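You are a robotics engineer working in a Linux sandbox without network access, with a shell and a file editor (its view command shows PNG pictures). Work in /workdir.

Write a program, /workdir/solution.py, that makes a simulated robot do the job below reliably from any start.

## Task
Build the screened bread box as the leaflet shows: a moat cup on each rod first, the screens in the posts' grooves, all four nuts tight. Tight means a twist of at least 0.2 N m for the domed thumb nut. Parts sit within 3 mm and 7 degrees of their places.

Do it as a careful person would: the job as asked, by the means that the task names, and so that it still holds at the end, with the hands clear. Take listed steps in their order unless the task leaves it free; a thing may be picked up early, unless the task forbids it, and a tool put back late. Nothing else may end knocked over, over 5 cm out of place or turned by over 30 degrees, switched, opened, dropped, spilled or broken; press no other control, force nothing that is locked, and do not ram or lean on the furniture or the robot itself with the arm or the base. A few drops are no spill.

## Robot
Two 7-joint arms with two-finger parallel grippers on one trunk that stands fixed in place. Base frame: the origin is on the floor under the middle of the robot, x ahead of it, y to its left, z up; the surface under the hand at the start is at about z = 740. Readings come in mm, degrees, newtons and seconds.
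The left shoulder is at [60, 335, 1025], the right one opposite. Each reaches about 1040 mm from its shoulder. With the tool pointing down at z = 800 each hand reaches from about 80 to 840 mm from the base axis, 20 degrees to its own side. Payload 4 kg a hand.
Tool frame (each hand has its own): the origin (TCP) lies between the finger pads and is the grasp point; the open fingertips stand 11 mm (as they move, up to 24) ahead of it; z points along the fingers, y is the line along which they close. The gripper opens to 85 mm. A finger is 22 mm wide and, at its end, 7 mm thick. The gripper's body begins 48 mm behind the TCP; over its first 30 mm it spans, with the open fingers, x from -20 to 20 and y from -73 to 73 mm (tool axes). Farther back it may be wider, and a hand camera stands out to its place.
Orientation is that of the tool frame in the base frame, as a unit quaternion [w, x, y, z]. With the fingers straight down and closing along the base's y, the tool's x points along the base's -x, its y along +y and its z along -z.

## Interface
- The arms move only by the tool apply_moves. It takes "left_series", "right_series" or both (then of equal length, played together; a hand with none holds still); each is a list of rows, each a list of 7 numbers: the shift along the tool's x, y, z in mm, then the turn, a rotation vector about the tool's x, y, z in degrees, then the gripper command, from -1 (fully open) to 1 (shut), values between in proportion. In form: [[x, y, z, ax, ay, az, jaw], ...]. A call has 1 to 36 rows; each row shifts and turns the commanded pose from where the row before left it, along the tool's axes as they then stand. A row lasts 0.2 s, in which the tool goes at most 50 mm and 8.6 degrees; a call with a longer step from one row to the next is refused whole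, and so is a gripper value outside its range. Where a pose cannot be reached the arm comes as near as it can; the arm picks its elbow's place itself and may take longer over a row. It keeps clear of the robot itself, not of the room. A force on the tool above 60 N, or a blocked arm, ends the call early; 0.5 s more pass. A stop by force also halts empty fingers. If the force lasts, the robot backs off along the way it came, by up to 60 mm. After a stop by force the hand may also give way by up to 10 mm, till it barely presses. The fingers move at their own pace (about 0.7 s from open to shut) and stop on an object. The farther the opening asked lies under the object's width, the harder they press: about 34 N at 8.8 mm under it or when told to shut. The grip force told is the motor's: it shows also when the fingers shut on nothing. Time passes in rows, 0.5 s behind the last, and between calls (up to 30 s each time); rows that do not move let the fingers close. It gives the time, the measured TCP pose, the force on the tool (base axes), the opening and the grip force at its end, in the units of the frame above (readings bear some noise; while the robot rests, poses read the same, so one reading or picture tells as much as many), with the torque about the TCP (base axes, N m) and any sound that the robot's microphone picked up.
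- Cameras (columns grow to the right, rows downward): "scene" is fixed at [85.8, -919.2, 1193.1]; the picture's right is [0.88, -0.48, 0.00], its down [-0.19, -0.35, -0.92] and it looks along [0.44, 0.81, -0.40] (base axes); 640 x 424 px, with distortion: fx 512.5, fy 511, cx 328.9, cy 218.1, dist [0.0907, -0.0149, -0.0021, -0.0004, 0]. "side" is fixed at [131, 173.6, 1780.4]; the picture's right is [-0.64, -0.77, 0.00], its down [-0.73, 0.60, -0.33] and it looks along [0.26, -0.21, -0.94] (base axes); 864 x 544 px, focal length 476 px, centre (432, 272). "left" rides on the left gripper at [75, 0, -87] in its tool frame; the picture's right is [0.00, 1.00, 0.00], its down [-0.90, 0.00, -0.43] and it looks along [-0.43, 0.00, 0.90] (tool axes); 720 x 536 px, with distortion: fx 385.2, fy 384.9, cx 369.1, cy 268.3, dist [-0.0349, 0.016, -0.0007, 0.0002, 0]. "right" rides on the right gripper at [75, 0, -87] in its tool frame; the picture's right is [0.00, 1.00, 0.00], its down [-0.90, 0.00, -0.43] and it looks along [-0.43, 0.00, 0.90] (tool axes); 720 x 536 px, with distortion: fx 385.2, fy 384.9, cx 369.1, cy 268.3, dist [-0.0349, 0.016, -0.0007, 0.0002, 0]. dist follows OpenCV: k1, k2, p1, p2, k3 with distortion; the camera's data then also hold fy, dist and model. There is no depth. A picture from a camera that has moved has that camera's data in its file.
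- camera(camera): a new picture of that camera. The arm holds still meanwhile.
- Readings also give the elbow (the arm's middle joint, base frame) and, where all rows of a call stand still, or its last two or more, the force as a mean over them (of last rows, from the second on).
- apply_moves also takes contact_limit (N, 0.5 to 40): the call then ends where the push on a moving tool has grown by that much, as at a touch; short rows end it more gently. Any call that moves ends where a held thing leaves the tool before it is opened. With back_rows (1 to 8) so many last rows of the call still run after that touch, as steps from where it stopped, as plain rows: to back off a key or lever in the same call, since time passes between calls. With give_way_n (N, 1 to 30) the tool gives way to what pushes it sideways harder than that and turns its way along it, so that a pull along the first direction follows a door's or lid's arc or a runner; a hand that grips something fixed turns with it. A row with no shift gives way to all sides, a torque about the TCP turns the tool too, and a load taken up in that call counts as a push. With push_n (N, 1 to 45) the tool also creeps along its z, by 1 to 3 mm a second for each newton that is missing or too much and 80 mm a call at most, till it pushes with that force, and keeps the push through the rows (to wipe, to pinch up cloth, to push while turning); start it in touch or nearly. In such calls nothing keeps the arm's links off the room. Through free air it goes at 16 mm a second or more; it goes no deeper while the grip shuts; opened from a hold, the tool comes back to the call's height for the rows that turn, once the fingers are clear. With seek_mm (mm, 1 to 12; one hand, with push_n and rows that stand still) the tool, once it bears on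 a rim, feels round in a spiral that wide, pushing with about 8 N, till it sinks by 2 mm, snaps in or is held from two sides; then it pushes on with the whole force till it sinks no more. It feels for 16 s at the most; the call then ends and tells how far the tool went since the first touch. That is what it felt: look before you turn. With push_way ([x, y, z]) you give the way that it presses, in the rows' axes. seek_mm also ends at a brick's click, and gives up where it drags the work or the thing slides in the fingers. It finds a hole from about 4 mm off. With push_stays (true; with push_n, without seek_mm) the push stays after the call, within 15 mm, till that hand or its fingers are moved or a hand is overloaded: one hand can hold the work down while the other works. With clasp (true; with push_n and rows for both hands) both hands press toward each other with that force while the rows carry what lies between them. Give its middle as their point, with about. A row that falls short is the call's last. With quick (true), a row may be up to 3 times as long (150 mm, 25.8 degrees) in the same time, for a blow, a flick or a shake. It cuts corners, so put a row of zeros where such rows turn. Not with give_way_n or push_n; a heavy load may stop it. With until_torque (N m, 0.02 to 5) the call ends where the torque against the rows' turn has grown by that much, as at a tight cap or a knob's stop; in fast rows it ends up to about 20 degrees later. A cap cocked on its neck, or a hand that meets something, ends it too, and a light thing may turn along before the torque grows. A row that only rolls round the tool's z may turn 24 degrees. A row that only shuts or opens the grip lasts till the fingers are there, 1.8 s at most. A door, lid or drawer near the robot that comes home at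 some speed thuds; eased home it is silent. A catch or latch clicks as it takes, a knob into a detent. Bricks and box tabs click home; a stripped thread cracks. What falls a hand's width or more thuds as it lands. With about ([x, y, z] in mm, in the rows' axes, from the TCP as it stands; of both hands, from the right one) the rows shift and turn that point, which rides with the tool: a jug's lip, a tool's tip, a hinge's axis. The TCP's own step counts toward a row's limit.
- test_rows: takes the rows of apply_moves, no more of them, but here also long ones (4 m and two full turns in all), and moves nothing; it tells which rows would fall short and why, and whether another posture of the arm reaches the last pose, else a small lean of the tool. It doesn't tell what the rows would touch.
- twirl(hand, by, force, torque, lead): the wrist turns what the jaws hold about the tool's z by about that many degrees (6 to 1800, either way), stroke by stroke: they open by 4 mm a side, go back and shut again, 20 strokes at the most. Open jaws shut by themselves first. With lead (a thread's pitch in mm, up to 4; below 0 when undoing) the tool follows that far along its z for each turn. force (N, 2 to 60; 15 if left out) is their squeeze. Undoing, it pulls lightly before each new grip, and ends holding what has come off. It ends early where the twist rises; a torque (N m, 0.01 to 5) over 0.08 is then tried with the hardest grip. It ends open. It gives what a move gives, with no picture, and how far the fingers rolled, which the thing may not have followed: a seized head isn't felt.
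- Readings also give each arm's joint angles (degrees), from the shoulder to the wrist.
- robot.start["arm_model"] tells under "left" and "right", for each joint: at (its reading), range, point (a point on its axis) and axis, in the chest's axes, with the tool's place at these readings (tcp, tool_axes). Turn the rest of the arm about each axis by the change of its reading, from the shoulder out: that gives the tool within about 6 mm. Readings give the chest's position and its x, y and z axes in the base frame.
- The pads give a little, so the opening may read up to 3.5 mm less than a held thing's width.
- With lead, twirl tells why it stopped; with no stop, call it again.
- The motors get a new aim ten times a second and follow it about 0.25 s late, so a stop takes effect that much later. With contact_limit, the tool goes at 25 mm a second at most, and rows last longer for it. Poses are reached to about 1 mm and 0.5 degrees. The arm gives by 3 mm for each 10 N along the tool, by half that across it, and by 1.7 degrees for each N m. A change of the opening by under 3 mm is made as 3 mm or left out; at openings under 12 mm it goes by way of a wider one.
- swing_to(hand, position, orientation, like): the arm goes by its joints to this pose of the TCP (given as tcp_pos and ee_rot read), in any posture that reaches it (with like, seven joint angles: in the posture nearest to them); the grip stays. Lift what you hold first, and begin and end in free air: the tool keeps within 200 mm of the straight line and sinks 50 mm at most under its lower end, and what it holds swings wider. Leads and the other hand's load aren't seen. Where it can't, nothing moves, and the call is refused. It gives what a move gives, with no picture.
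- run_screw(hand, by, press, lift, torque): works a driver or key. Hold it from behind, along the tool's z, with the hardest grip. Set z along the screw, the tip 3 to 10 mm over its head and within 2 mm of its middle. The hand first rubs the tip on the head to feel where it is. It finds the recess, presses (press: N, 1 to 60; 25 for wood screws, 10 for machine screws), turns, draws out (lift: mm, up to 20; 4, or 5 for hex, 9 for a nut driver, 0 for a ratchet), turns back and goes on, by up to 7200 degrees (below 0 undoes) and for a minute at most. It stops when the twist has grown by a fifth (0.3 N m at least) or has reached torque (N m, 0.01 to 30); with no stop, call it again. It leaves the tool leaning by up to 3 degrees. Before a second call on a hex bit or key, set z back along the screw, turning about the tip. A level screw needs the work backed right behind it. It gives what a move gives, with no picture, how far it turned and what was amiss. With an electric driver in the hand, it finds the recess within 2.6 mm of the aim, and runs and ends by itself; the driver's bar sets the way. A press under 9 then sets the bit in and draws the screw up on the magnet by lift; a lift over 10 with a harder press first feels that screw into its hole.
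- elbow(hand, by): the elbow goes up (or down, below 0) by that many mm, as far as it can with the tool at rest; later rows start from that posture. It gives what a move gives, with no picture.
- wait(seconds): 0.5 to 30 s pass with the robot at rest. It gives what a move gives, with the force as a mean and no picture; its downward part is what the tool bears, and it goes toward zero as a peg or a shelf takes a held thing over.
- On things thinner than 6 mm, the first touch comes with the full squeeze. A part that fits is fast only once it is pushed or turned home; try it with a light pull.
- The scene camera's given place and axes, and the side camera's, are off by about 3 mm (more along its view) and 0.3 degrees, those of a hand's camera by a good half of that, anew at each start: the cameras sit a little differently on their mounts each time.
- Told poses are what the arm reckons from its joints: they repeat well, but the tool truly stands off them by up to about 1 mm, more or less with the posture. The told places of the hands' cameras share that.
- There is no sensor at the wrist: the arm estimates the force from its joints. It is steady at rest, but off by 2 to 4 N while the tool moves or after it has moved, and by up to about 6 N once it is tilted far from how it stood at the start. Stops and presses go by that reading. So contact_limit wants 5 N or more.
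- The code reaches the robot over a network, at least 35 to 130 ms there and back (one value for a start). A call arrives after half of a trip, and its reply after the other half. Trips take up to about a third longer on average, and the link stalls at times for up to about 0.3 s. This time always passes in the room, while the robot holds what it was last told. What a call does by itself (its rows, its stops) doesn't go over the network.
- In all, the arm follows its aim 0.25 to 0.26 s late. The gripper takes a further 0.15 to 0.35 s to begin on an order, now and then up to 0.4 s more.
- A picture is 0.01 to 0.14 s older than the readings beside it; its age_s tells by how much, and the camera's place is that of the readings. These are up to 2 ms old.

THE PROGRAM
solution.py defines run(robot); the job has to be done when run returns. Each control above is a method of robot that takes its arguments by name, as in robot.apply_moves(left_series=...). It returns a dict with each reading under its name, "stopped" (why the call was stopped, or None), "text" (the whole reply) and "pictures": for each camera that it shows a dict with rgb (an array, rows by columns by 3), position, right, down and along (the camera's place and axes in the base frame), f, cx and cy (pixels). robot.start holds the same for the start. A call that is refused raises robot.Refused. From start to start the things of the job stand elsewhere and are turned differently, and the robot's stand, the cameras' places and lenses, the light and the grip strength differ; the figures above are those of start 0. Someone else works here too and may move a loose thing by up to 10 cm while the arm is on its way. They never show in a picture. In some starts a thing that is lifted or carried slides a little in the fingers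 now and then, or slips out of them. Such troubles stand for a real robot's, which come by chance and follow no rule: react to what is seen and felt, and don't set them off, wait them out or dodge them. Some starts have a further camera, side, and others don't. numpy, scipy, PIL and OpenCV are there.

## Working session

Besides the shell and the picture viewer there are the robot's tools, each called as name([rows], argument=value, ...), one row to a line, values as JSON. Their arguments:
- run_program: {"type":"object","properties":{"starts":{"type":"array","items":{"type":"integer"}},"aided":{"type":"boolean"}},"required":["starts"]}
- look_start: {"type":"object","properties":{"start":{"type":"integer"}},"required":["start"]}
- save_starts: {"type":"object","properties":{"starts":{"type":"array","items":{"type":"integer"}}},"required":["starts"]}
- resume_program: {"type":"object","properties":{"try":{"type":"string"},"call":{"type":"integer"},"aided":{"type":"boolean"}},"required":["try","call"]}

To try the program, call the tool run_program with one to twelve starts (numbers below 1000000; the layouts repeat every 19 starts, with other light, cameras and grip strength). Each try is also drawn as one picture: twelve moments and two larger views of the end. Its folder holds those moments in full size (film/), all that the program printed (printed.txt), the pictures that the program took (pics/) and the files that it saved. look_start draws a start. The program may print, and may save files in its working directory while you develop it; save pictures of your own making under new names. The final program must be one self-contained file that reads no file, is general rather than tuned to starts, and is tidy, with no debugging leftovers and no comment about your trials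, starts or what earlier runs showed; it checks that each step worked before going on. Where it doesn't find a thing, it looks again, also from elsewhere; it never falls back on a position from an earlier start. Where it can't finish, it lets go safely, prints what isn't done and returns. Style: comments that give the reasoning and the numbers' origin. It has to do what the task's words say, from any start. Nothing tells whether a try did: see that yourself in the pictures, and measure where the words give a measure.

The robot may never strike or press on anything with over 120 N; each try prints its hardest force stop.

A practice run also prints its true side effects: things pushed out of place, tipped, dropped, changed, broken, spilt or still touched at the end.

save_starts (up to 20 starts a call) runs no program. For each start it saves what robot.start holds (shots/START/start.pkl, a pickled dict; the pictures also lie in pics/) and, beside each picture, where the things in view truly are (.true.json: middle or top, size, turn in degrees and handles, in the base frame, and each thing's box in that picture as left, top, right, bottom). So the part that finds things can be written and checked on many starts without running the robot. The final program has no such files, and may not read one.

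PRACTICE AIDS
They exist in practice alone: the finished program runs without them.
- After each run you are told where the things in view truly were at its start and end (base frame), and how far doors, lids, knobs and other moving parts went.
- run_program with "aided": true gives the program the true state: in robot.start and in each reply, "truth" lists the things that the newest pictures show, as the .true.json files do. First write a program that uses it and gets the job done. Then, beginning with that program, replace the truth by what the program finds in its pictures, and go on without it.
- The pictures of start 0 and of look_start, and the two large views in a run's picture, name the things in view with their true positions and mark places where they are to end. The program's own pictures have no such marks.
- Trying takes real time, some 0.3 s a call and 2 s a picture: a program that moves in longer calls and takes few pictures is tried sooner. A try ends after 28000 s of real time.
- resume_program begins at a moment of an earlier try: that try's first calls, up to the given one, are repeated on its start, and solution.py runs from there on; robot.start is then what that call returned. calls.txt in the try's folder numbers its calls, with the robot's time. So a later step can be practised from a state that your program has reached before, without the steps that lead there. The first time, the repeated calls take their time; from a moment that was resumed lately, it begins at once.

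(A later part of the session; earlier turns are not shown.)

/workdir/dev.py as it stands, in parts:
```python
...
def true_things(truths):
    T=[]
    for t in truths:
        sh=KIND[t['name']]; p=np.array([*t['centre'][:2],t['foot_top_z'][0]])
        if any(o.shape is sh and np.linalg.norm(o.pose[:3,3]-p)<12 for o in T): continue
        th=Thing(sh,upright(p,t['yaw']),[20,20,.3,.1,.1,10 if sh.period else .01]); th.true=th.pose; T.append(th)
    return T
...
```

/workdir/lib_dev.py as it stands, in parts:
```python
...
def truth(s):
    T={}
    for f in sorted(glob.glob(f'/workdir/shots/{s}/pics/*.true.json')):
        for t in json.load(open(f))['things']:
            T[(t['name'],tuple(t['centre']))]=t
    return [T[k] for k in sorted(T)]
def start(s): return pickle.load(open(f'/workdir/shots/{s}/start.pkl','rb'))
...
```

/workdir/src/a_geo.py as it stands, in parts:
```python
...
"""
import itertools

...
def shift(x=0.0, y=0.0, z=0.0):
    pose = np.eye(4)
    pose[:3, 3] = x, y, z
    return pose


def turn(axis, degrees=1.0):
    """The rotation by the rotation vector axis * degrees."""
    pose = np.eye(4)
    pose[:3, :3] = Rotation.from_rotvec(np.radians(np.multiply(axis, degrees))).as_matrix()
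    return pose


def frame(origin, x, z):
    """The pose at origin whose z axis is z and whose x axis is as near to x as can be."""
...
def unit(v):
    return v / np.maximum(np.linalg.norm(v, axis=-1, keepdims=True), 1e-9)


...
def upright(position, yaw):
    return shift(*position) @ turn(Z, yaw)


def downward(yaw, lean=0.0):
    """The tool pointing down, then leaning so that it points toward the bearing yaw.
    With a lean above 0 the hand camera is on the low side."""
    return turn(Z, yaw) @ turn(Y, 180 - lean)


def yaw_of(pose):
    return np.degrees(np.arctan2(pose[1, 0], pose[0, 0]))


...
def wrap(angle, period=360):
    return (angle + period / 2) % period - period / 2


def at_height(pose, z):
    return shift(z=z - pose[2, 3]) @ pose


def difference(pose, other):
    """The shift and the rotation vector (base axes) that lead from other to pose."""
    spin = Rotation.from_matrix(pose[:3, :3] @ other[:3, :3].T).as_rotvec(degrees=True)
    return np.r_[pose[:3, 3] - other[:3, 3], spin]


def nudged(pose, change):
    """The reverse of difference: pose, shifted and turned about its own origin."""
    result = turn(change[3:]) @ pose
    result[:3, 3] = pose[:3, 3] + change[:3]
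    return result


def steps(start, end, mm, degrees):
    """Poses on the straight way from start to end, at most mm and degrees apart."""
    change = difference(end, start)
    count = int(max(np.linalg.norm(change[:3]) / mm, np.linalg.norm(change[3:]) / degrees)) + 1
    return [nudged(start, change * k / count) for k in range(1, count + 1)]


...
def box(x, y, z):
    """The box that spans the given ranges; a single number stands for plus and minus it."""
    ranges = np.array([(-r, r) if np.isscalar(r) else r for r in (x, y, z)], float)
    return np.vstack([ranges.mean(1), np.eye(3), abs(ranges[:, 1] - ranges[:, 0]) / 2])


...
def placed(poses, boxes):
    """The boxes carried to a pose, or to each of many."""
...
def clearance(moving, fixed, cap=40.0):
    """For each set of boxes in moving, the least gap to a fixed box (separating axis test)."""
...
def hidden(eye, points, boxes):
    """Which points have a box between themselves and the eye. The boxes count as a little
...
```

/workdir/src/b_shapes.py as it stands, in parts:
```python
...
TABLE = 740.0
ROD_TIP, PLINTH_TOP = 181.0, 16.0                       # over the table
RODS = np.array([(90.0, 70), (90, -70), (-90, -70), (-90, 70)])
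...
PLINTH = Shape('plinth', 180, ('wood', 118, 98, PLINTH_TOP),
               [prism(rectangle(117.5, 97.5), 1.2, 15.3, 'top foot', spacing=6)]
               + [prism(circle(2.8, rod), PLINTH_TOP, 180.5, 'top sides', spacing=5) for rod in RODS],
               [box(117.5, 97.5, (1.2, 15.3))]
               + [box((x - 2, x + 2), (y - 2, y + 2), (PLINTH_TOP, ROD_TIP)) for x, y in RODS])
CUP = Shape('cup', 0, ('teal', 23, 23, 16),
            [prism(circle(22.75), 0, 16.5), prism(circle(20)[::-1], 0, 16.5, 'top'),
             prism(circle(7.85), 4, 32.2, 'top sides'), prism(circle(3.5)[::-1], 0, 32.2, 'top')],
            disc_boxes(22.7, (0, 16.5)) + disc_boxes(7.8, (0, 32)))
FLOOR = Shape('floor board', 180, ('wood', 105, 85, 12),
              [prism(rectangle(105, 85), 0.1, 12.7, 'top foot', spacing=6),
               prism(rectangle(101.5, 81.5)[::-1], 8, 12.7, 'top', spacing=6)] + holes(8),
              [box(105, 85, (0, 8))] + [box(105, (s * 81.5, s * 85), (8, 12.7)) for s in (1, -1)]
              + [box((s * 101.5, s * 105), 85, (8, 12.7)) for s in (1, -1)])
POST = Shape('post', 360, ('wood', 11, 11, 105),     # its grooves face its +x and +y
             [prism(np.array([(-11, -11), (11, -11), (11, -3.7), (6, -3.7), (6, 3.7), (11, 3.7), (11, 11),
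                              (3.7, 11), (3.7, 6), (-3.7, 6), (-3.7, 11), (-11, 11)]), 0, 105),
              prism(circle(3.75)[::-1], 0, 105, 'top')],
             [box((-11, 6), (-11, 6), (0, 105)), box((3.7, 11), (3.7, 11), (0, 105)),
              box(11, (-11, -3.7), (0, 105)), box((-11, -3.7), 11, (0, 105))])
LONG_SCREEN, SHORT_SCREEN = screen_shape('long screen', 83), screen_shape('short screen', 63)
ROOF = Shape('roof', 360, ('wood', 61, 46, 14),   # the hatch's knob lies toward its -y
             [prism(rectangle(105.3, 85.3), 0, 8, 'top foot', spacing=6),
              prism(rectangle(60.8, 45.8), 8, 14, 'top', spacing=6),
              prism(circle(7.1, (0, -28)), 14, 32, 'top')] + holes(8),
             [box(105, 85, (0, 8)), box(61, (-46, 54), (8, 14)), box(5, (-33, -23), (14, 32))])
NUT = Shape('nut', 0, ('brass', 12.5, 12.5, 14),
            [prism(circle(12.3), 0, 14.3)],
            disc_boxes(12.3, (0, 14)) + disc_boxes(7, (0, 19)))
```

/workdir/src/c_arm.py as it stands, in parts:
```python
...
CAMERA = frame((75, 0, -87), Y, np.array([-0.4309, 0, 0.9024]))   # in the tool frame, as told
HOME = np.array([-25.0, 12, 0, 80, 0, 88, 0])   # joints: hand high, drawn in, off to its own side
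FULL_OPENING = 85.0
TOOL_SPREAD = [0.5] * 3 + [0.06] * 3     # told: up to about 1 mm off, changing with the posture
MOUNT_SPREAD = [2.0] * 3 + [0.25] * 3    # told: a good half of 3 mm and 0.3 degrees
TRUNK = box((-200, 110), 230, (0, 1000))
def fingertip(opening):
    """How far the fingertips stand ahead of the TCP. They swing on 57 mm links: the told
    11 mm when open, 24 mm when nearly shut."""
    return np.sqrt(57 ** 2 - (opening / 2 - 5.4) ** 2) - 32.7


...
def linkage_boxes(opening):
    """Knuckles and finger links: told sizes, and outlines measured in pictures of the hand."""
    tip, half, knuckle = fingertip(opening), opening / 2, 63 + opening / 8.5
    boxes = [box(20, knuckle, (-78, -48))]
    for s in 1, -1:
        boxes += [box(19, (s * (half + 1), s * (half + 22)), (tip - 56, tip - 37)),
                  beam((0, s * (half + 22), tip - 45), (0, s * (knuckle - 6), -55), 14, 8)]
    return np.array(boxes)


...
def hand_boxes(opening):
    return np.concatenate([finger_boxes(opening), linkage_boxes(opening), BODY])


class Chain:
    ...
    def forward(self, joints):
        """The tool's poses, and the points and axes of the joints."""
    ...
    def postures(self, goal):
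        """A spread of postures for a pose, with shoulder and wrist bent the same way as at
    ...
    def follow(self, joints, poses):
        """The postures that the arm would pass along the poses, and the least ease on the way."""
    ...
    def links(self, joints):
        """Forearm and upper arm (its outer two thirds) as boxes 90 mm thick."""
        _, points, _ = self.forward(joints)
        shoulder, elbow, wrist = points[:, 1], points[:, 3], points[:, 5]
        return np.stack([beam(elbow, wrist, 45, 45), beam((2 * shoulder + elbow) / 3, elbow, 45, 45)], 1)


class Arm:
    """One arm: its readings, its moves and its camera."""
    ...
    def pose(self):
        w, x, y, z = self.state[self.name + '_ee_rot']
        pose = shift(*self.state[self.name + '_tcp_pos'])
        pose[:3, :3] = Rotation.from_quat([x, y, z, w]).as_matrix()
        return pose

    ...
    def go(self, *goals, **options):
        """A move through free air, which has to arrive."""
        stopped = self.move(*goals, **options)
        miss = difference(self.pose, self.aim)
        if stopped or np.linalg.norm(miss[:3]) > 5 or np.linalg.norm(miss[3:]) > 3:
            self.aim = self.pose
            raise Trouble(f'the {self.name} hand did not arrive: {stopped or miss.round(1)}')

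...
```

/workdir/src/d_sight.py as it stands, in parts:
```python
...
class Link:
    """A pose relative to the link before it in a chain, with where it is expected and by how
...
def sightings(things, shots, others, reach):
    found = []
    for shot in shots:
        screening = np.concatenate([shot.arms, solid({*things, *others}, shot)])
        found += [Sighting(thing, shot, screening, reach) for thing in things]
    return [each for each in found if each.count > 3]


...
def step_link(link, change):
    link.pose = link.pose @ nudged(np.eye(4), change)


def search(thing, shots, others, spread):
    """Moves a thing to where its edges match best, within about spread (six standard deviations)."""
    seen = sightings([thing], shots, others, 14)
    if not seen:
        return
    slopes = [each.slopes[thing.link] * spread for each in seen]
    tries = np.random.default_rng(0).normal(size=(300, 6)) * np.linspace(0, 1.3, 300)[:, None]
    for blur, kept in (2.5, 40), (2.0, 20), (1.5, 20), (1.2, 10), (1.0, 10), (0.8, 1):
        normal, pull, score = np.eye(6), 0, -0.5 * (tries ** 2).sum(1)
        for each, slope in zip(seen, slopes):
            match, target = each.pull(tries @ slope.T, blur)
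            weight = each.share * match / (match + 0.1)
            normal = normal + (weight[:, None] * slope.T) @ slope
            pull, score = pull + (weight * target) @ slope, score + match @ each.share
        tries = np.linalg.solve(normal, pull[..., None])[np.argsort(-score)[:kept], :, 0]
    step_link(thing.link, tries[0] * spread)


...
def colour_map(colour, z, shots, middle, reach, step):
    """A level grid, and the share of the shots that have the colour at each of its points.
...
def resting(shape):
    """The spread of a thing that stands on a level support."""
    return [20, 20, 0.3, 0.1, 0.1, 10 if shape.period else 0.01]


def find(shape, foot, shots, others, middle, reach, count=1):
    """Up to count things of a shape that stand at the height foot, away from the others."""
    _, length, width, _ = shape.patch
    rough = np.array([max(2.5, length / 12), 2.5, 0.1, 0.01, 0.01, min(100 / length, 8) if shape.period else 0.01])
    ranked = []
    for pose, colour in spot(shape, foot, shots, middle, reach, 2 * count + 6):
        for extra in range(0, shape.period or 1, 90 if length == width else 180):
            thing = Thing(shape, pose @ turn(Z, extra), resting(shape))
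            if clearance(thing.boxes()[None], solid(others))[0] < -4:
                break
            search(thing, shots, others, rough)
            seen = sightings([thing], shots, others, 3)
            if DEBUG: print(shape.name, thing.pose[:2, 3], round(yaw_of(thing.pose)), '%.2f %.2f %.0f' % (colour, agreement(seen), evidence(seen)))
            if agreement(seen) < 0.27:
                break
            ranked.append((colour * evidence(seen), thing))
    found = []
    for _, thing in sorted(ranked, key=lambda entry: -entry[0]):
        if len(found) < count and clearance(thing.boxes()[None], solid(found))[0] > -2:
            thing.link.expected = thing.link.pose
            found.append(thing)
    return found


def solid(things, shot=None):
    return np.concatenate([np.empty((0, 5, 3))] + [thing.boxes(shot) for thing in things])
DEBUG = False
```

```bash
cd /workdir && python - <<'E'
s=open('src/d_sight.py').read()
s=s.replace("                if DEBUG","#").replace("DEBUG = False\n","")
s='\n'.join(l for l in s.split('\n') if 'if DEBUG' not in l)
old=s[s.index("def search("):s.index("    tries = np.random")]
new='''def search(things, shots, others, spread):
    """Moves the first thing, and the rest that sit on it, to where their edges match best, within
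    about spread (six standard deviations)."""
    link, seen = things[0].link, sightings(things, shots, others, 14)
    if not seen:
        return
    slopes = [each.slopes[link] * spread for each in seen]
'''
s=s.replace(old,new).replace("    step_link(thing.link, tries[0] * spread)","    step_link(link, tries[0] * spread)").replace("search(thing, shots, others, rough)","search([thing], shots, others, rough)")
s=s.replace("return [20, 20, 0.3, 0.1, 0.1,","return [20, 20, 0.5, 0.1, 0.1,")
s+='''

def stands(shots, plinth):
    """Boxes for the two card stands behind the work, from where their bases begin. The taller
    one is 265 mm high and its top edge hangs 28 mm behind the front of its base."""
    x, y = plinth.pose[:2, 3]
    grid, shares = colour_map('card', TABLE + 3, shots, (x + 260, y), (170, 400), 5)
    bases = cv2.morphologyEx((shares > 0.45).astype(np.uint8), cv2.MORPH_OPEN, np.ones((3, 9), np.uint8))
    fronts = np.where(bases, grid[..., 0], np.inf).min(0).reshape(8, -1).min(1)
    # The outer strips go on beyond the table, where the room's floor has the colour of card.
    fronts[[0, -1]] = fronts[[1, -2]]
    fronts = np.minimum(fronts, np.median(fronts) + 20)
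    return [box((front + 15, front + 300), (y - 400 + 100 * k, y - 300 + 100 * k), (TABLE, TABLE + 275))
            for k, front in enumerate(fronts) if np.isfinite(front)]
'''
open('src/d_sight.py','w').write(s)
s=open('src/c_arm.py').read()
s=s.replace("TOOL_SPREAD = [0.5] * 3 + [0.06] * 3     # told: up to about 1 mm off, changing with the posture","TOOL_SPREAD = [0.25] * 3 + [0.04] * 3    # of a told pose against others of a like posture")
open('src/c_arm.py','w').write(s)
E
cat > src/e_steps.py <<'E'


# ------------------------------------------------------------------ the leaflet's steps

SHUT = 0.0
HIGH = TABLE + ROD_TIP + 55      # from this TCP height on, the fingers are well over the rods


class Grip:
    """A way to hold a part. take and leave are lists of (tool pose in the part's frame, opening):
    take leads from the pose for the close look to the shut fingers, and leave frees them from
    the part on its seat. The part is carried in the pose hold, and it is width thick there."""

    def __init__(self, hold, width, take, leave, cost=0.0):
        self.hold, self.width, self.take, self.leave, self.cost = hold, width, take, leave, cost


def pinch(hold, width, opening, rise, cost=0.0):
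    """A grip from above: straight down onto the part, and straight up off it."""
    above = shift(z=rise) @ hold
    return Grip(hold, width, [(above, opening), (hold, opening), (hold, SHUT)],
                [(hold, opening), (above, opening)], cost)


def at_edge(edge, side, height, tilt, gap, depth):
    """A tool pose for a board's edge, with one finger over it and one under it. The lower pad
    passes the edge at height, slopes down by tilt and reaches depth beyond the edge.
    edge is a frame on the lower edge whose x points into the board."""
    pad = edge @ shift(z=height) @ turn(Y, tilt)
    return pad @ frame((depth - fingertip(gap), 0, gap / 2), side * Y, X)


def board_grip(shape, bearing, side, thickness, leave):
    """A board lies on a riser only 22 mm high, and the hand is 146 mm across its fingers. So the
    hand comes in sloping by 30 degrees, and levels out as it raises the edge and shuts."""
    edge = turn(Z, bearing) @ shift(x=-(85 if bearing % 180 else 105))

    def poses(*rows):
        return [(at_edge(edge, side, height, tilt, max(opening, thickness), depth), opening)
                for height, tilt, opening, depth in rows]

    take = poses((60, 30, 36, -25), (-2, 30, 36, -15), (-2, 30, 36, 26), (12, 25, thickness + 19, 26),
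                 (24, 19, thickness + 13, 26), (35, 12, thickness + 7, 26), (35, 12, SHUT, 26), (70, 0, SHUT, 26))
    return Grip(poses((0, 0, SHUT, 22))[0][0], thickness, take, poses(*leave))


class Step:
    """Parts of one shape: the height they wait at, their seats on the plinth, the height over
    the table where they meet the rods or grooves, and how far short of the seat they are let go."""

    def __init__(self, shape, foot, seats, grips, entry=ROD_TIP, short=0.0):
        self.shape, self.foot, self.seats, self.grips = shape, TABLE + foot, seats, grips
        self.entry, self.short = entry - seats[0][2, 3], short
        self.spins = [turn(Z, angle) for angle in range(0, 360, shape.period or 15)]


def on_rods(height, yaws=(0, 0, 0, 0)):
    return [upright((*rod, height), yaw) for rod, yaw in zip(RODS, yaws)]


# The stack over the table: plinth 16, cup 32, floor 8, post 105, roof 8.
CUP_SEAT, FLOOR_SEAT, POST_SEAT, ROOF_SEAT, NUT_SEAT = np.cumsum([PLINTH_TOP, 32, 8, 105, 8])

# A rod comes up through the cup by 133 mm, so the hand leans out of its way and takes the hub
# with the corner of its fingertips.
CUPS = Step(CUP, 0, on_rods(CUP_SEAT), [pinch(shift(z=19) @ downward(0, 39) @ shift(-11, 0, -24), 16, 30, 45)])
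# Level, the hand would reach the table before the floor board its seat: it slopes and opens, and
# the board sinks down the rods on the lower finger.
FLOOR_LEAVE = [(18, 4, SHUT, 22), (17, 10, 19, 22), (12, 16, 25, 22), (6, 22, 30, 22), (0, 26, 34, 22),
               (-5, 26, 34, 22), (-5, 26, 34, -20), (60, 26, 34, -50)]
FLOORS = Step(FLOOR, 22, [shift(z=FLOOR_SEAT)],
              [board_grip(FLOOR, 0, side, 12.7, FLOOR_LEAVE) for side in (1, -1)], short=30)
POSTS = Step(POST, 0, on_rods(POST_SEAT, (180, 90, 0, -90)),
             [pinch(shift(z=97) @ downward(yaw, lean), 22, 36, 55, abs(lean) / 10)
              for yaw in (0, 90, 180, 270) for lean in (0, 15, 30, -15)])
SCREEN_GRIPS = [pinch(shift(z=104) @ downward(0, lean), 6, 20, 50, abs(lean) / 8) for lean in (0, 20, -20)]
LONG_SCREENS = Step(LONG_SCREEN, 6, [shift(0, y, POST_SEAT) for y in (70, -70)], SCREEN_GRIPS, ROOF_SEAT)
SHORT_SCREENS = Step(SHORT_SCREEN, 6, [upright((x, 0, POST_SEAT), 90) for x in (90, -90)], SCREEN_GRIPS, ROOF_SEAT)
ROOF_LEAVE = [(9, 0, 20, 22), (9, 0, 20, 6), (-2, 0, 20, 6), (-2, 0, 20, -25), (70, 0, 20, -35)]
ROOFS = Step(ROOF, 22, [turn(Z, yaw) @ shift(z=ROOF_SEAT) for yaw in (0,)],
             [board_grip(ROOF, bearing, side, 8, ROOF_LEAVE) for bearing in (0, 180) for side in (1, -1)], short=9)
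NUTS = Step(NUT, 0, on_rods(NUT_SEAT), [pinch(shift(z=26) @ downward(0), 26, 42, 50)], short=6)
E
cat > src/f_plan.py <<'E'


# ------------------------------------------------------------------ planning

def raised(pose, z):
    return at_height(pose, max(pose[2, 3], z))


def along(poses, mm, degrees):
    return [poses[0]] + [pose for a, b in zip(poses, poses[1:]) for pose in steps(a, b, mm, degrees)]


def arc(start, end, long_way):
    """Poses from start to end, turning the short way round or the long way."""
    change = difference(end, start)
    if long_way:
        change[3:] -= 360 * unit(change[3:])
    return [nudged(start, change * k / 6) for k in range(7)]


def room(route, obstacles):
    """The least gap of the hand along a route of (pose, opening). The fingers have to work close
    to things, so 5 mm are added to theirs, and the table (the first obstacle) is left out."""
    least = np.inf
    for (a, _), (b, opening) in zip(route, route[1:]):
        boxes = placed(along([a, b], 20, 15), hand_boxes(opening))
        least = min(least, clearance(boxes[:, :4], obstacles[1:], 20).min() + 5,
                    clearance(boxes[:, 4:], obstacles, 20).min())
    return least


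def strain(arm, poses):
    """A quick guess at how awkward poses are: by how far the wrist, 310 mm behind the TCP, is out
    of its easy range from the shoulder, and by how far the hand points back at the shoulder."""
    poses = np.array(poses)
    reach = poses[:, :3, 3] - 310 * poses[:, :3, 2] - arm.chain.points[1]
    distance = np.linalg.norm(reach, axis=1)
    backward = -(unit(reach) * poses[:, :3, 2]).sum(1)
    return (np.maximum(abs(distance - 540) - 130, 0) / 5 + np.maximum(backward - 0.3, 0) * 30).max()


def swing_room(arm, start, end, obstacles):
    joints = np.linspace(start, end, int(abs(end - start).max() / 6) + 2)
    hand = placed(arm.chain.forward(joints)[0], hand_boxes(arm.opening))
    return min(clearance(hand, obstacles).min(), clearance(arm.chain.links(joints), obstacles).min())


def posture_for(arm, poses, obstacles, starts=None):
    """The posture at the first pose from which the arm gets through all the poses best, and the
    degrees that it then has to spare. Without given starts it has to be open to a swing from home."""
    joints = arm.chain.postures(poses[0]) if starts is None else starts
    if not len(joints):
        return None, -np.inf
    trace, ease = arm.chain.follow(joints, along(poses, 40, 8))
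    for k in np.argsort(-np.minimum(ease, 30) + abs(joints - arm.joints).max(1) / 40)[:5]:
        if ease[k] > 0 and clearance(arm.chain.links(trace[::2, k]), obstacles).min() > 10 \
                and (starts is not None or swing_room(arm, HOME, joints[k], obstacles) > 10):
            return joints[k], ease[k]
    return None, -np.inf


class Way:
    """How one part gets to one seat."""

    def __init__(self, step, arm, grip, part, spin, seat, seat_spin):
        self.step, self.arm, self.grip, self.part, self.spin = step, arm, grip, part, spin
        self.seat, self.seat_spin = seat, seat_spin
        self.joints, self.long_way = None, False


def taking(grip, part_pose):
    """The route that takes a part and lifts it till it is 20 mm over the rods."""
    route = [(part_pose @ pose, opening) for pose, opening in grip.take]
    lifted = at_height(part_pose, TABLE + ROD_TIP + 20) @ grip.hold
    return [(raised(route[0][0], HIGH), route[0][1]), *route, (lifted, grip.width)]


def leaving(grip, seat_pose):
    route = [(seat_pose @ pose, opening) for pose, opening in grip.leave]
    return [*route, (raised(route[-1][0], HIGH), route[-1][1])]


def placing(step, grip, seat_pose):
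    heights = TABLE + ROD_TIP + 20, seat_pose[2, 3] + step.short
    return [(at_height(seat_pose, z) @ grip.hold, grip.width) for z in heights] + leaving(grip, seat_pose)


def plan(step, arms, parts, seats, plinth, obstacles):
    """The best way for one of the parts to one of the seats. obstacles(part) leaves that part out."""
    def options(things, route_for):
        for thing, spin in itertools.product(things, step.spins):
            route, around = route_for(thing, spin)
            poses = [pose for pose, _ in route]
            costs = {arm: strain(arm, poses) for arm in arms}
            gap = room(route, around) if min(costs.values()) < 16 else 0
            if gap > 5:
                yield thing, spin, poses, {arm: cost + 10 - min(gap, 15) / 1.5 for arm, cost in costs.items()}

    around = {part: obstacles(part) for part in [None, *parts]}
    ranked = []
    for grip in step.grips:
        takes = list(options(parts, lambda part, spin: (taking(grip, part.pose @ spin), around[part])))
        places = takes and list(options(seats, lambda seat, spin: (
            placing(step, grip, plinth.pose @ step.seats[seat] @ spin), around[None])))
        for (part, spin, take, take_cost), (seat, seat_spin, place, place_cost) in itertools.product(takes, places):
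            angle = abs(wrap(yaw_of(place[0]) - yaw_of(take[-1])))
            for arm, long_way in itertools.product(arms, {False, angle > 110}):
                cost = grip.cost + take_cost[arm] + place_cost[arm] + (360 - angle if long_way else angle) / 40
                cost += np.linalg.norm(part.pose[:2, 3] - arm.chain.points[1, :2]) / 150
                ranked.append((cost, (arm, grip, part, spin, seat, seat_spin), long_way, take, place))
    ranked.sort(key=lambda entry: entry[0])

    best, best_worth, failures = None, -np.inf, collections.Counter()
    for cost, choice, long_way, take, place in ranked:
        arm, grip, part, spin, seat, seat_spin = choice
        keys = (arm, grip, part, id(spin)), (arm, grip, seat, id(seat_spin))
        if 5 - cost < best_worth or failures.total() > 160:
            break
        if max(failures[key] for key in keys) >= 2:     # leaves time for quite other ways
            continue
        failures.update(keys)
        carry = arc(take[-1], place[0], long_way)
        if room([(pose, grip.width) for pose in carry], around[part]) < 8:
            continue
        joints, ease = posture_for(arm, take + carry + place, around[part])
        worth = min(ease, 15) / 3 - cost
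        if ease > 3 and worth > best_worth:
            best, best_worth = Way(step, *choice), worth
            best.joints, best.long_way, best.ease = joints, long_way, ease
    return best


def viewpoint(helper, points, blind, elevations, screening, obstacles):
    """A posture from which the helper's camera sees the points well, and sees them across the
    direction blind, along which the working hand's own camera tells little."""
    middle, ranked = points.mean(0), []
    size = np.linalg.norm(points - middle, axis=1).max()
    for bearing, elevation, extra in itertools.product(range(0, 360, 15), elevations, (0, 70)):
        # The camera looks 25.5 degrees off the tool. The points go 10 degrees off the picture's
        # middle, away from the fingers.
        tool = downward(bearing, 90 - elevation - 15.5)
        sight = turn(Z, bearing)[:3, :3] @ (np.cos(np.radians(elevation)), 0, -np.sin(np.radians(elevation)))
        eye = middle - sight * (190 + size + extra)
        tool = shift(*eye) @ tool @ shift(*-CAMERA[:3, 3])
        cost = strain(helper, [tool])
        if cost < 16 and clearance(placed([tool], hand_boxes(FULL_OPENING)), obstacles)[0] > 30:
            shown = 1 - hidden(eye, points, screening).mean()
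            ranked.append((shown * (1 - (sight @ blind) ** 2) - extra / 500 - cost / 50, tool))
    for _, tool in sorted(ranked, key=lambda entry: -entry[0])[:25]:
        joints, _ = posture_for(helper, [tool], obstacles)
        if joints is not None:
            return joints
    return None
E
sed -i 's/^import itertools/import collections\nimport itertools/' src/a_geo.py
cat > t.py <<'E'
from dev import *
TABLE_BOX=box((190,1000),(-1400,700),(700,740))
def world(s):
    from lib_dev import truth,start
    st=start(s); arms=[Arm(None,n,st) for n in('left','right')]; arms[0].other,arms[1].other=arms[1],arms[0]
    for a in arms:
        st[a.name+'_joint angles']=HOME; P=a.chain.forward(HOME[None])[0][0]; a.link=Link(P,TOOL_SPREAD)
    T=true_things(truth(s)); pl=[t for t in T if t.shape is PLINTH][0]
    S=[t for t in T if 'screen' in t.shape.name]; c=np.mean([t.pose[:3,3] for t in S],0)
    front=max((t.pose[0,3]+abs(t.pose[0,0])*a+abs(t.pose[0,1])*b) for t in T for sh,a,b in((PLINTH,118,98),(FLOOR,105,85),(ROOF,105,85)) if t.shape is sh)+15
    fixed=[TABLE_BOX,TRUNK,box((front+15,front+300),(pl.pose[1,3]-400,pl.pose[1,3]+400),(740,1015)),*placed(upright((*c[:2],740),yaw_of(S[0].pose)),box(57,71,(0,45))[None])]
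    return arms,T,pl,fixed
if __name__=='__main__':
  for s in map(int,sys.argv[1:]):
    arms,T,pl,fixed=world(s); out=[]
    obst=lambda part:np.concatenate([fixed,solid([t for t in T if t is not part])])
    for step in CUPS,FLOORS,POSTS,LONG_SCREENS,SHORT_SCREENS,ROOFS,NUTS:
        seats=list(range(len(step.seats)))
        while seats:
            parts=[t for t in T if t.shape is step.shape and t.carrier is None]
            if not parts: break
            t0=time.time(); w=plan(step,arms,parts,seats,pl,obst)
            part,seat=(w.part,w.seat) if w else (parts[0],seats[0])
            out.append(f"{step.shape.name[:5]}:"+(f"{w.arm.name[0]}{w.ease:.0f}{'L' if w.long_way else ''}" if w else 'NONE')+f"/{time.time()-t0:.0f}s")
            part.carrier=pl; part.link=Link(step.seats[seat],[1]*6); seats.remove(seat)
    print(s,*out,flush=True)
E
python t.py 0 1 2 3 4 & python t.py 12 18 5 6 7; wait
```

```text
12 cup:r30/1s cup:l42/1s cup:r30/1s cup:l47/0s floor:NONE/0s post:r33/1s post:r31/0s post:r29/0s post:NONE/1s long :l17/0s long :NONE/0s short:NONE/0s short:l32/0s roof:NONE/0s nut:r23/0s
0 cup:l31/1s cup:l26/1s cup:r33/1s cup:r28/0s floor:NONE/0s post:r25/1s post:l30/0s post:l29/0s post:l20/0s long :l17/0s long :NONE/0s short:r13/0s short:r23/0s roof:NONE/0s nut:l30/1s
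18 cup:l26/1s cup:l28/1s cup:l30/1s cup:l29/0s floor:NONE/0s post:l32/0s post:l32/0s post:r23/0s post:r17/0s long :l19/0s long :NONE/0s short:r14/0s short:r20/0s roof:NONE/0s nut:NONE/0s
1 cup:l34/1s cup:l29/1s cup:l31/1s cup:l22/0s floor:NONE/0s post:l32/1s post:r31/1s post:r19/0s post:r22/0s long :r22/0s long :r31/0s short:r27/0s short:r21/0s roof:NONE/0s nut:l26/1s
5 cup:l21/1s cup:l24/1s cup:r30/1s cup:l23/0s floor:NONE/0s post:l30/1s post:l29/1s post:l32/0s post:l28/0s long :l19/0s long :NONE/0s short:NONE/0s short:r36/0s roof:NONE/0s nut:r30/1s
2 cup:l30/1s cup:l32/1s cup:l27/1s cup:l36/0s floor:NONE/0s post:l33/1s post:l11/1s post:r27/0s post:r22/0s long :l22/0s long :l10/0s short:NONE/0s short:r19/0s roof:NONE/0s nut:r18/1s
6 cup:l30/1s cup:l31/1s cup:l39/1s cup:l27/0s floor:NONE/0s post:r24/1s post:r31/1s post:l26/0s post:r20/0s long :l22/0s long :NONE/1s short:r17/0s short:r37/0s roof:NONE/0s nut:r30/1s
3 cup:l32/1s cup:r30/1s cup:l27/0s cup:l36/0s floor:NONE/0s post:l17/1s post:r22/0s post:l20/0s post:r22L/0s long :l21/0s long :NONE/0s short:NONE/0s short:r40/0s roof:NONE/0s nut:r31/1s
7 cup:l34/1s cup:l37/1s cup:r23/1s cup:l31/0s floor:NONE/0s post:l31/1s post:l32/0s post:r30/0s post:NONE/0s long :l19/0s long :l14/0s short:NONE/0s short:NONE/0s roof:NONE/0s nut:r31/1s
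4 cup:l32/1s cup:l18/1s cup:l25/0s cup:l32/0s floor:NONE/0s post:r30/1s post:r29/1s post:l9/0s post:r14L/0s long :l20/0s long :NONE/0s short:l22/0s short:NONE/0s roof:NONE/0s nut:r30/0s
```

```bash
cd /workdir && cat > t2.py <<'E'
from t import *
arms,T,pl,fixed=world(0)
obst=lambda part:np.concatenate([fixed,solid([t for t in T if t is not part])])
def detail(route,ob):
    for (a,_),(b,o) in zip(route,route[1:]):
        B=placed(along([a,b],20,15),hand_boxes(o))
        g=np.array([[clearance(B[:,i:i+1],ob[j:j+1],20).min() if (j or i>3) else 20 for j in range(len(ob))] for i in range(B.shape[1])])
        i,j=np.unravel_index(g.argmin(),g.shape); print('   ',b[:3,3],o,'gap %.1f'%g.min(),'hand',i,'obst',j,ob[j,0],ob[j,4])
for step in FLOORS,ROOFS:
    part=[t for t in T if t.shape is step.shape][0]
    for g in step.grips[:1]:
        spin=turn(Z,0 if step is FLOORS else 180)
        r=taking(g,part.pose@spin); print(step.shape.name,[strain(a,[p for p,_ in r]) for a in arms]); detail(r,obst(part))
        r=placing(step,g,pl.pose@step.seats[0]@spin); print([strain(a,[p for p,_ in r]) for a in arms]); detail(r,obst(None))
E
python t2.py
```

```text
floor board [np.float64(8.240634263311152), np.float64(107.94947320251671)]
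    [550.59 368.14 861.53] 36 gap 20.0 hand 0 obst 0 [ 595. -350.  720.] [ 405. 1050.   20.]
    [549.99 359.5  794.53] 36 gap 20.0 hand 0 obst 0 [ 595. -350.  720.] [ 405. 1050.   20.]
    [547.51 324.08 774.03] 36 gap 0.0 hand 4 obst 0 [ 595. -350.  720.] [ 405. 1050.   20.]
    [547.69 326.65 787.24] 31.7 gap 0.0 hand 4 obst 0 [ 595. -350.  720.] [ 405. 1050.   20.]
    [547.89 329.51 797.44] 25.7 gap 7.0 hand 4 obst 0 [ 595. -350.  720.] [ 405. 1050.   20.]
    [548.05 331.87 806.25] 19.7 gap 11.0 hand 4 obst 0 [ 595. -350.  720.] [ 405. 1050.   20.]
    [548.12 332.76 802.86] 0.0 gap 11.0 hand 4 obst 0 [ 595. -350.  720.] [ 405. 1050.   20.]
    [548.21 334.04 838.35] 0.0 gap 11.0 hand 4 obst 0 [ 595. -350.  720.] [ 405. 1050.   20.]
    [548.48 338.03 947.35] 12.7 gap 20.0 hand 0 obst 0 [ 595. -350.  720.] [ 405. 1050.   20.]
[np.float64(0.0), np.float64(54.978605562563956)]
    [510.    67.29 824.35] 12.7 gap 0.0 hand 4 obst 70 [541. 231. 766.] [105.  85.   4.]
    [510.    66.84 812.49] 0.0 gap -16.0 hand 4 obst 70 [541. 231. 766.] [105.  85.   4.]
    [510.    65.47 814.73] 19 gap -18.0 hand 4 obst 70 [541. 231. 766.] [105.  85.   4.]
    [510.    63.34 812.53] 25 gap -11.0 hand 4 obst 70 [541. 231. 766.] [105.  85.   4.]
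    [510.    60.76 808.46] 30 gap -8.0 hand 4 obst 70 [541. 231. 766.] [105.  85.   4.]
    [510.    58.54 803.76] 34 gap -7.0 hand 8 obst 73 [533.8  128.   772.35] [ 1.75 85.    2.35]
    [510.    58.54 798.76] 34 gap -10.0 hand 4 obst 70 [541. 231. 766.] [105.  85.   4.]
    [510.    96.29 817.18] 34 gap -10.0 hand 4 obst 70 [541. 231. 766.] [105.  85.   4.]
    [510.   123.26 895.33] 34 gap 7.0 hand 4 obst 70 [541. 231. 766.] [105.  85.   4.]
    [510.   123.26 976.  ] 34 gap 20.0 hand 0 obst 0 [ 595. -350.  720.] [ 405. 1050.   20.]
roof [np.float64(119.46339281509287), np.float64(12.12830454767491)]
    [ 522.51 -430.78  861.53] 36 gap -2.0 hand 2 obst 29 [ 506.41 -443.41  792.5 ] [ 8.5  8.5 52.5]
    [ 521.15 -422.23  794.53] 36 gap -9.0 hand 5 obst 29 [ 506.41 -443.41  792.5 ] [ 8.5  8.5 52.5]
    [ 515.6  -387.16  774.03] 36 gap -16.0 hand 9 obst 32 [ 511.35 -445.74  792.5 ] [ 3.65 11.   52.5 ]
    [ 516.21 -391.03  785.27] 27 gap -16.0 hand 9 obst 32 [ 511.35 -445.74  792.5 ] [ 3.65 11.   52.5 ]
    [ 516.61 -393.53  795.3 ] 21 gap -11.0 hand 4 obst 29 [ 506.41 -443.41  792.5 ] [ 8.5  8.5 52.5]
    [ 516.92 -395.49  803.97] 15 gap -11.0 hand 4 obst 29 [ 506.41 -443.41  792.5 ] [ 8.5  8.5 52.5]
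    [ 517.03 -396.23  800.56] 0.0 gap -11.0 hand 4 obst 29 [ 506.41 -443.41  792.5 ] [ 8.5  8.5 52.5]
    [ 517.16 -397.01  836.  ] 0.0 gap -11.0 hand 4 obst 29 [ 506.41 -443.41  792.5 ] [ 8.5  8.5 52.5]
    [ 517.78 -400.96  945.  ] 8 gap -5.0 hand 8 obst 29 [ 506.41 -443.41  792.5 ] [ 8.5  8.5 52.5]
[np.float64(75.99993277479817), np.float64(2.0405546238010825)]
    [ 510.   -147.28  914.  ] 8 gap 20.0 hand 0 obst 0 [ 595. -350.  720.] [ 405. 1050.   20.]
    [ 510.   -147.11  920.  ] 20 gap 20.0 hand 0 obst 0 [ 595. -350.  720.] [ 405. 1050.   20.]
    [ 510.   -163.11  920.  ] 20 gap 20.0 hand 0 obst 0 [ 595. -350.  720.] [ 405. 1050.   20.]
    [ 510.   -163.11  909.  ] 20 gap 20.0 hand 0 obst 0 [ 595. -350.  720.] [ 405. 1050.   20.]
    [ 510.   -194.11  909.  ] 20 gap 20.0 hand 0 obst 0 [ 595. -350.  720.] [ 405. 1050.   20.]
    [ 510.   -204.11  981.  ] 20 gap 20.0 hand 0 obst 0 [ 595. -350.  720.] [ 405. 1050.   20.]
    [ 510.   -204.11  981.  ] 20 gap 20.0 hand 0 obst 0 [ 595. -350.  720.] [ 405. 1050.   20.]
```

```bash
cd /workdir && python - <<'E'
s=open('src/c_arm.py').read()
s=s.replace("boxes = [box(20, knuckle, (-78, -48))]","boxes = [box(20, knuckle, (-78, -56)), box(20, knuckle - 8, (-56, -48))]")
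open('src/c_arm.py','w').write(s)
s=open('src/e_steps.py').read()
s=s.replace("""[(18, 4, SHUT, 22), (17, 10, 19, 22), (12, 16, 25, 22), (6, 22, 30, 22), (0, 26, 34, 22),
               (-5, 26, 34, 22), (-5, 26, 34, -20), (60, 26, 34, -50)]""","""[(30, 5, SHUT, 22), (22, 11, 20, 22), (13, 17, 26, 22), (5, 23, 31, 22), (-4, 29, 36, 22),
               (-4, 29, 36, -20), (60, 29, 36, -50)]""").replace("short=30)","short=38)")
open('src/e_steps.py','w').write(s)
s=open('src/f_plan.py').read()
s=s.replace("""    of its easy range from the shoulder, and by how far the hand points back at the shoulder.\"\"\"
    poses = np.array(poses)
    reach = poses[:, :3, 3] - 310 * poses[:, :3, 2] - arm.chain.points[1]
""","""    of its easy range from the shoulder or over on the other arm's side, and by how far the hand
    points back at the shoulder.\"\"\"
    poses = np.array(poses)
    wrist = poses[:, :3, 3] - 310 * poses[:, :3, 2]
    reach, across = wrist - arm.chain.points[1], np.maximum(30 - arm.side * wrist[:, 1], 0)
""").replace("/ 5 + np.maximum(backward - 0.3, 0) * 30).max()","/ 6 + across / 25 + np.maximum(backward - 0.3, 0) * 30).max()")
s=s.replace("    around = {part: obstacles(part) for part in [None, *parts]}\n","    around = {part: obstacles(part) for part in parts}\n    around[None] = around[parts[0]] if len(parts) == 1 else obstacles(None)\n")
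s=s.replace("        cost += np.linalg.norm(part.pose[:2, 3] - arm.chain.points[1, :2]) / 150\n        ","")
s=s.replace("min(costs.values()) < 16","min(costs.values()) < 25")
open('src/f_plan.py','w').write(s)
s=open('t.py').read()
s=s.replace("(700,740))","(700,737))").replace("    return arms,T,pl,fixed","    fixed+=[placed(at_height(t.pose,740),box(66,60,(0,19))[None])[0] for t in T if t.shape in(FLOOR,ROOF)]\n    return arms,T,pl,fixed")
open('t.py','w').write(s)
s=open('t2.py').read()
s=s[:s.index("for step in")]+'''
for step in CUPS,FLOORS,POSTS:
    for t,seat in zip([t for t in T if t.shape is step.shape],step.seats): t.carrier=pl; t.link=Link(seat,[1]*6)
step=LONG_SCREENS; part=[t for t in T if t.shape is step.shape][0]
for g in step.grips[:1]:
  for spin in step.spins:
    r=taking(g,part.pose@spin); print(step.shape.name,[strain(a,[p for p,_ in r]) for a in arms]); detail(r,obst(part))
    for seat in step.seats:
        r=placing(step,g,pl.pose@seat@spin); print([strain(a,[p for p,_ in r]) for a in arms]); detail(r,obst(None))
'''
open('t2.py','w').write(s)
E
python t2.py | cut -c1-110 | sed 's/np.float64//g'; python t.py 0 1 2 3 4 & python t.py 12 18 5 6 7; wait
```

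```text
long screen [(16.525750749259846), (26.712454142689268)]
    [350. 254. 900.] 20 gap 20.0 hand 0 obst 0 [ 595.  -350.   718.5] [ 405.  1050.    18.5]
    [350. 254. 850.] 20 gap 9.0 hand 1 obst 38 [383. 245. 798.] [83.  3. 52.]
    [350. 254. 850.] 0.0 gap 12.0 hand 6 obst 38 [383. 245. 798.] [83.  3. 52.]
    [ 350.  254. 1045.] 6 gap 12.0 hand 6 obst 38 [383. 245. 798.] [83.  3. 52.]
[(16.137165639520887), (7.959048780753742)]
    [580. -40. 900.] 6 gap 19.0 hand 4 obst 2 [805.62 -40.   877.5 ] [142.5 400.  137.5]
    [580. -40. 900.] 20 gap 17.0 hand 4 obst 2 [805.62 -40.   877.5 ] [142.5 400.  137.5]
    [580. -40. 950.] 20 gap 17.0 hand 4 obst 2 [805.62 -40.   877.5 ] [142.5 400.  137.5]
    [580. -40. 976.] 20 gap 17.0 hand 4 obst 2 [805.62 -40.   877.5 ] [142.5 400.  137.5]
[(9.567484223941445), (7.931748030702667)]
    [440. -40. 900.] 6 gap 20.0 hand 0 obst 0 [ 595.  -350.   718.5] [ 405.  1050.    18.5]
    [440. -40. 900.] 20 gap 20.0 hand 0 obst 0 [ 595.  -350.   718.5] [ 405.  1050.    18.5]
    [440. -40. 950.] 20 gap 20.0 hand 0 obst 0 [ 595.  -350.   718.5] [ 405.  1050.    18.5]
    [440. -40. 976.] 20 gap 20.0 hand 0 obst 0 [ 595.  -350.   718.5] [ 405.  1050.    18.5]
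long screen [(16.525750749259835), (26.71245414268926)]
    [350. 254. 900.] 20 gap 20.0 hand 0 obst 0 [ 595.  -350.   718.5] [ 405.  1050.    18.5]
    [350. 254. 850.] 20 gap 9.0 hand 1 obst 77 [317. 263. 798.] [63.  3. 52.]
    [350. 254. 850.] 0.0 gap 12.0 hand 6 obst 77 [317. 263. 798.] [63.  3. 52.]
    [ 350.  254. 1045.] 6 gap 12.0 hand 6 obst 77 [317. 263. 798.] [63.  3. 52.]
[(16.137165639520894), (7.959048780753738)]
    [580. -40. 900.] 6 gap 19.0 hand 4 obst 2 [805.62 -40.   877.5 ] [142.5 400.  137.5]
    [580. -40. 900.] 20 gap 17.0 hand 4 obst 2 [805.62 -40.   877.5 ] [142.5 400.  137.5]
    [580. -40. 950.] 20 gap 17.0 hand 4 obst 2 [805.62 -40.   877.5 ] [142.5 400.  137.5]
    [580. -40. 976.] 20 gap 17.0 hand 4 obst 2 [805.62 -40.   877.5 ] [142.5 400.  137.5]
[(9.567484223941456), (7.931748030702661)]
    [440. -40. 900.] 6 gap 20.0 hand 0 obst 0 [ 595.  -350.   718.5] [ 405.  1050.    18.5]
    [440. -40. 900.] 20 gap 20.0 hand 0 obst 0 [ 595.  -350.   718.5] [ 405.  1050.    18.5]
    [440. -40. 950.] 20 gap 20.0 hand 0 obst 0 [ 595.  -350.   718.5] [ 405.  1050.    18.5]
    [440. -40. 976.] 20 gap 20.0 hand 0 obst 0 [ 595.  -350.   718.5] [ 405.  1050.    18.5]
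0 cup:l26/1s cup:l31/1s cup:r22/1s cup:r28/0s floor:NONE/0s post:l31/1s post:r25/1s post:l34/0s post:l38/0s long :l17/0s long :l11/0s short:l12/0s short:r26/0s roof:NONE/0s nut:l21/1s
12 cup:l31/1s cup:l42/1s cup:r30/1s cup:r30/0s floor:NONE/0s post:r33/1s post:r31/1s post:r29/1s post:NONE/1s long :l17/0s long :NONE/0s short:l10/0s short:r27/0s roof:NONE/0s nut:l31/1s
1 cup:l24/1s cup:r23/1s cup:l31/1s cup:l17/0s floor:NONE/0s post:l21/1s post:l37/1s post:r31/1s post:r22/0s long :l18/0s long :r22/0s short:r24/0s short:r21/0s roof:NONE/0s nut:r22/1s
18 cup:l28/1s cup:l26/1s cup:r20/1s cup:l30/0s floor:NONE/0s post:l31/1s post:l32/1s post:r15/0s post:r12/0s long :l19/0s long :l15/0s short:l13/0s short:r21/0s roof:NONE/0s nut:NONE/0s
5 cup:l21/1s cup:r23/1s cup:l23/1s cup:l24/0s floor:NONE/0s post:l23/1s post:l29/1s post:l32/0s post:l32/0s long :l19/0s long :l15/0s short:NONE/0s short:r36/0s roof:NONE/0s nut:l24/1s
2 cup:l30/1s cup:l28/1s cup:l27/1s cup:l30/1s floor:NONE/0s post:r27/1s post:r25/1s post:l32/0s post:r26/0s long :l22/0s long :l10/0s short:l18/0s short:r27/0s roof:NONE/0s nut:l23/1s
3 cup:l32/1s cup:r30/1s cup:l27/1s cup:l36/0s floor:NONE/0s post:l17/1s post:r22/1s post:r22L/1s post:l32/0s long :l21/0s long :NONE/0s short:l18/0s short:r21/0s roof:NONE/0s nut:r24/1s
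6 cup:l30/1s cup:l31/1s cup:l39/1s cup:l27/0s floor:NONE/0s post:r24/1s post:r31/1s post:r21/1s post:r19/0s long :l22/0s long :NONE/1s short:l18/0s short:r32/0s roof:NONE/0s nut:l32/1s
4 cup:l30/1s cup:l32/1s cup:l25/1s cup:r25/0s floor:NONE/0s post:r27/1s post:r29/1s post:l9/0s post:r14L/1s long :l20/0s long :NONE/1s short:l22/0s short:NONE/0s roof:NONE/0s nut:l33/1s
7 cup:r23/1s cup:l34/1s cup:l36/1s cup:l31/0s floor:NONE/0s post:l19/1s post:l26/1s post:r20/1s post:r27/0s long :l19/0s long :l14/0s short:l17/0s short:NONE/0s roof:NONE/0s nut:l31/1s
```

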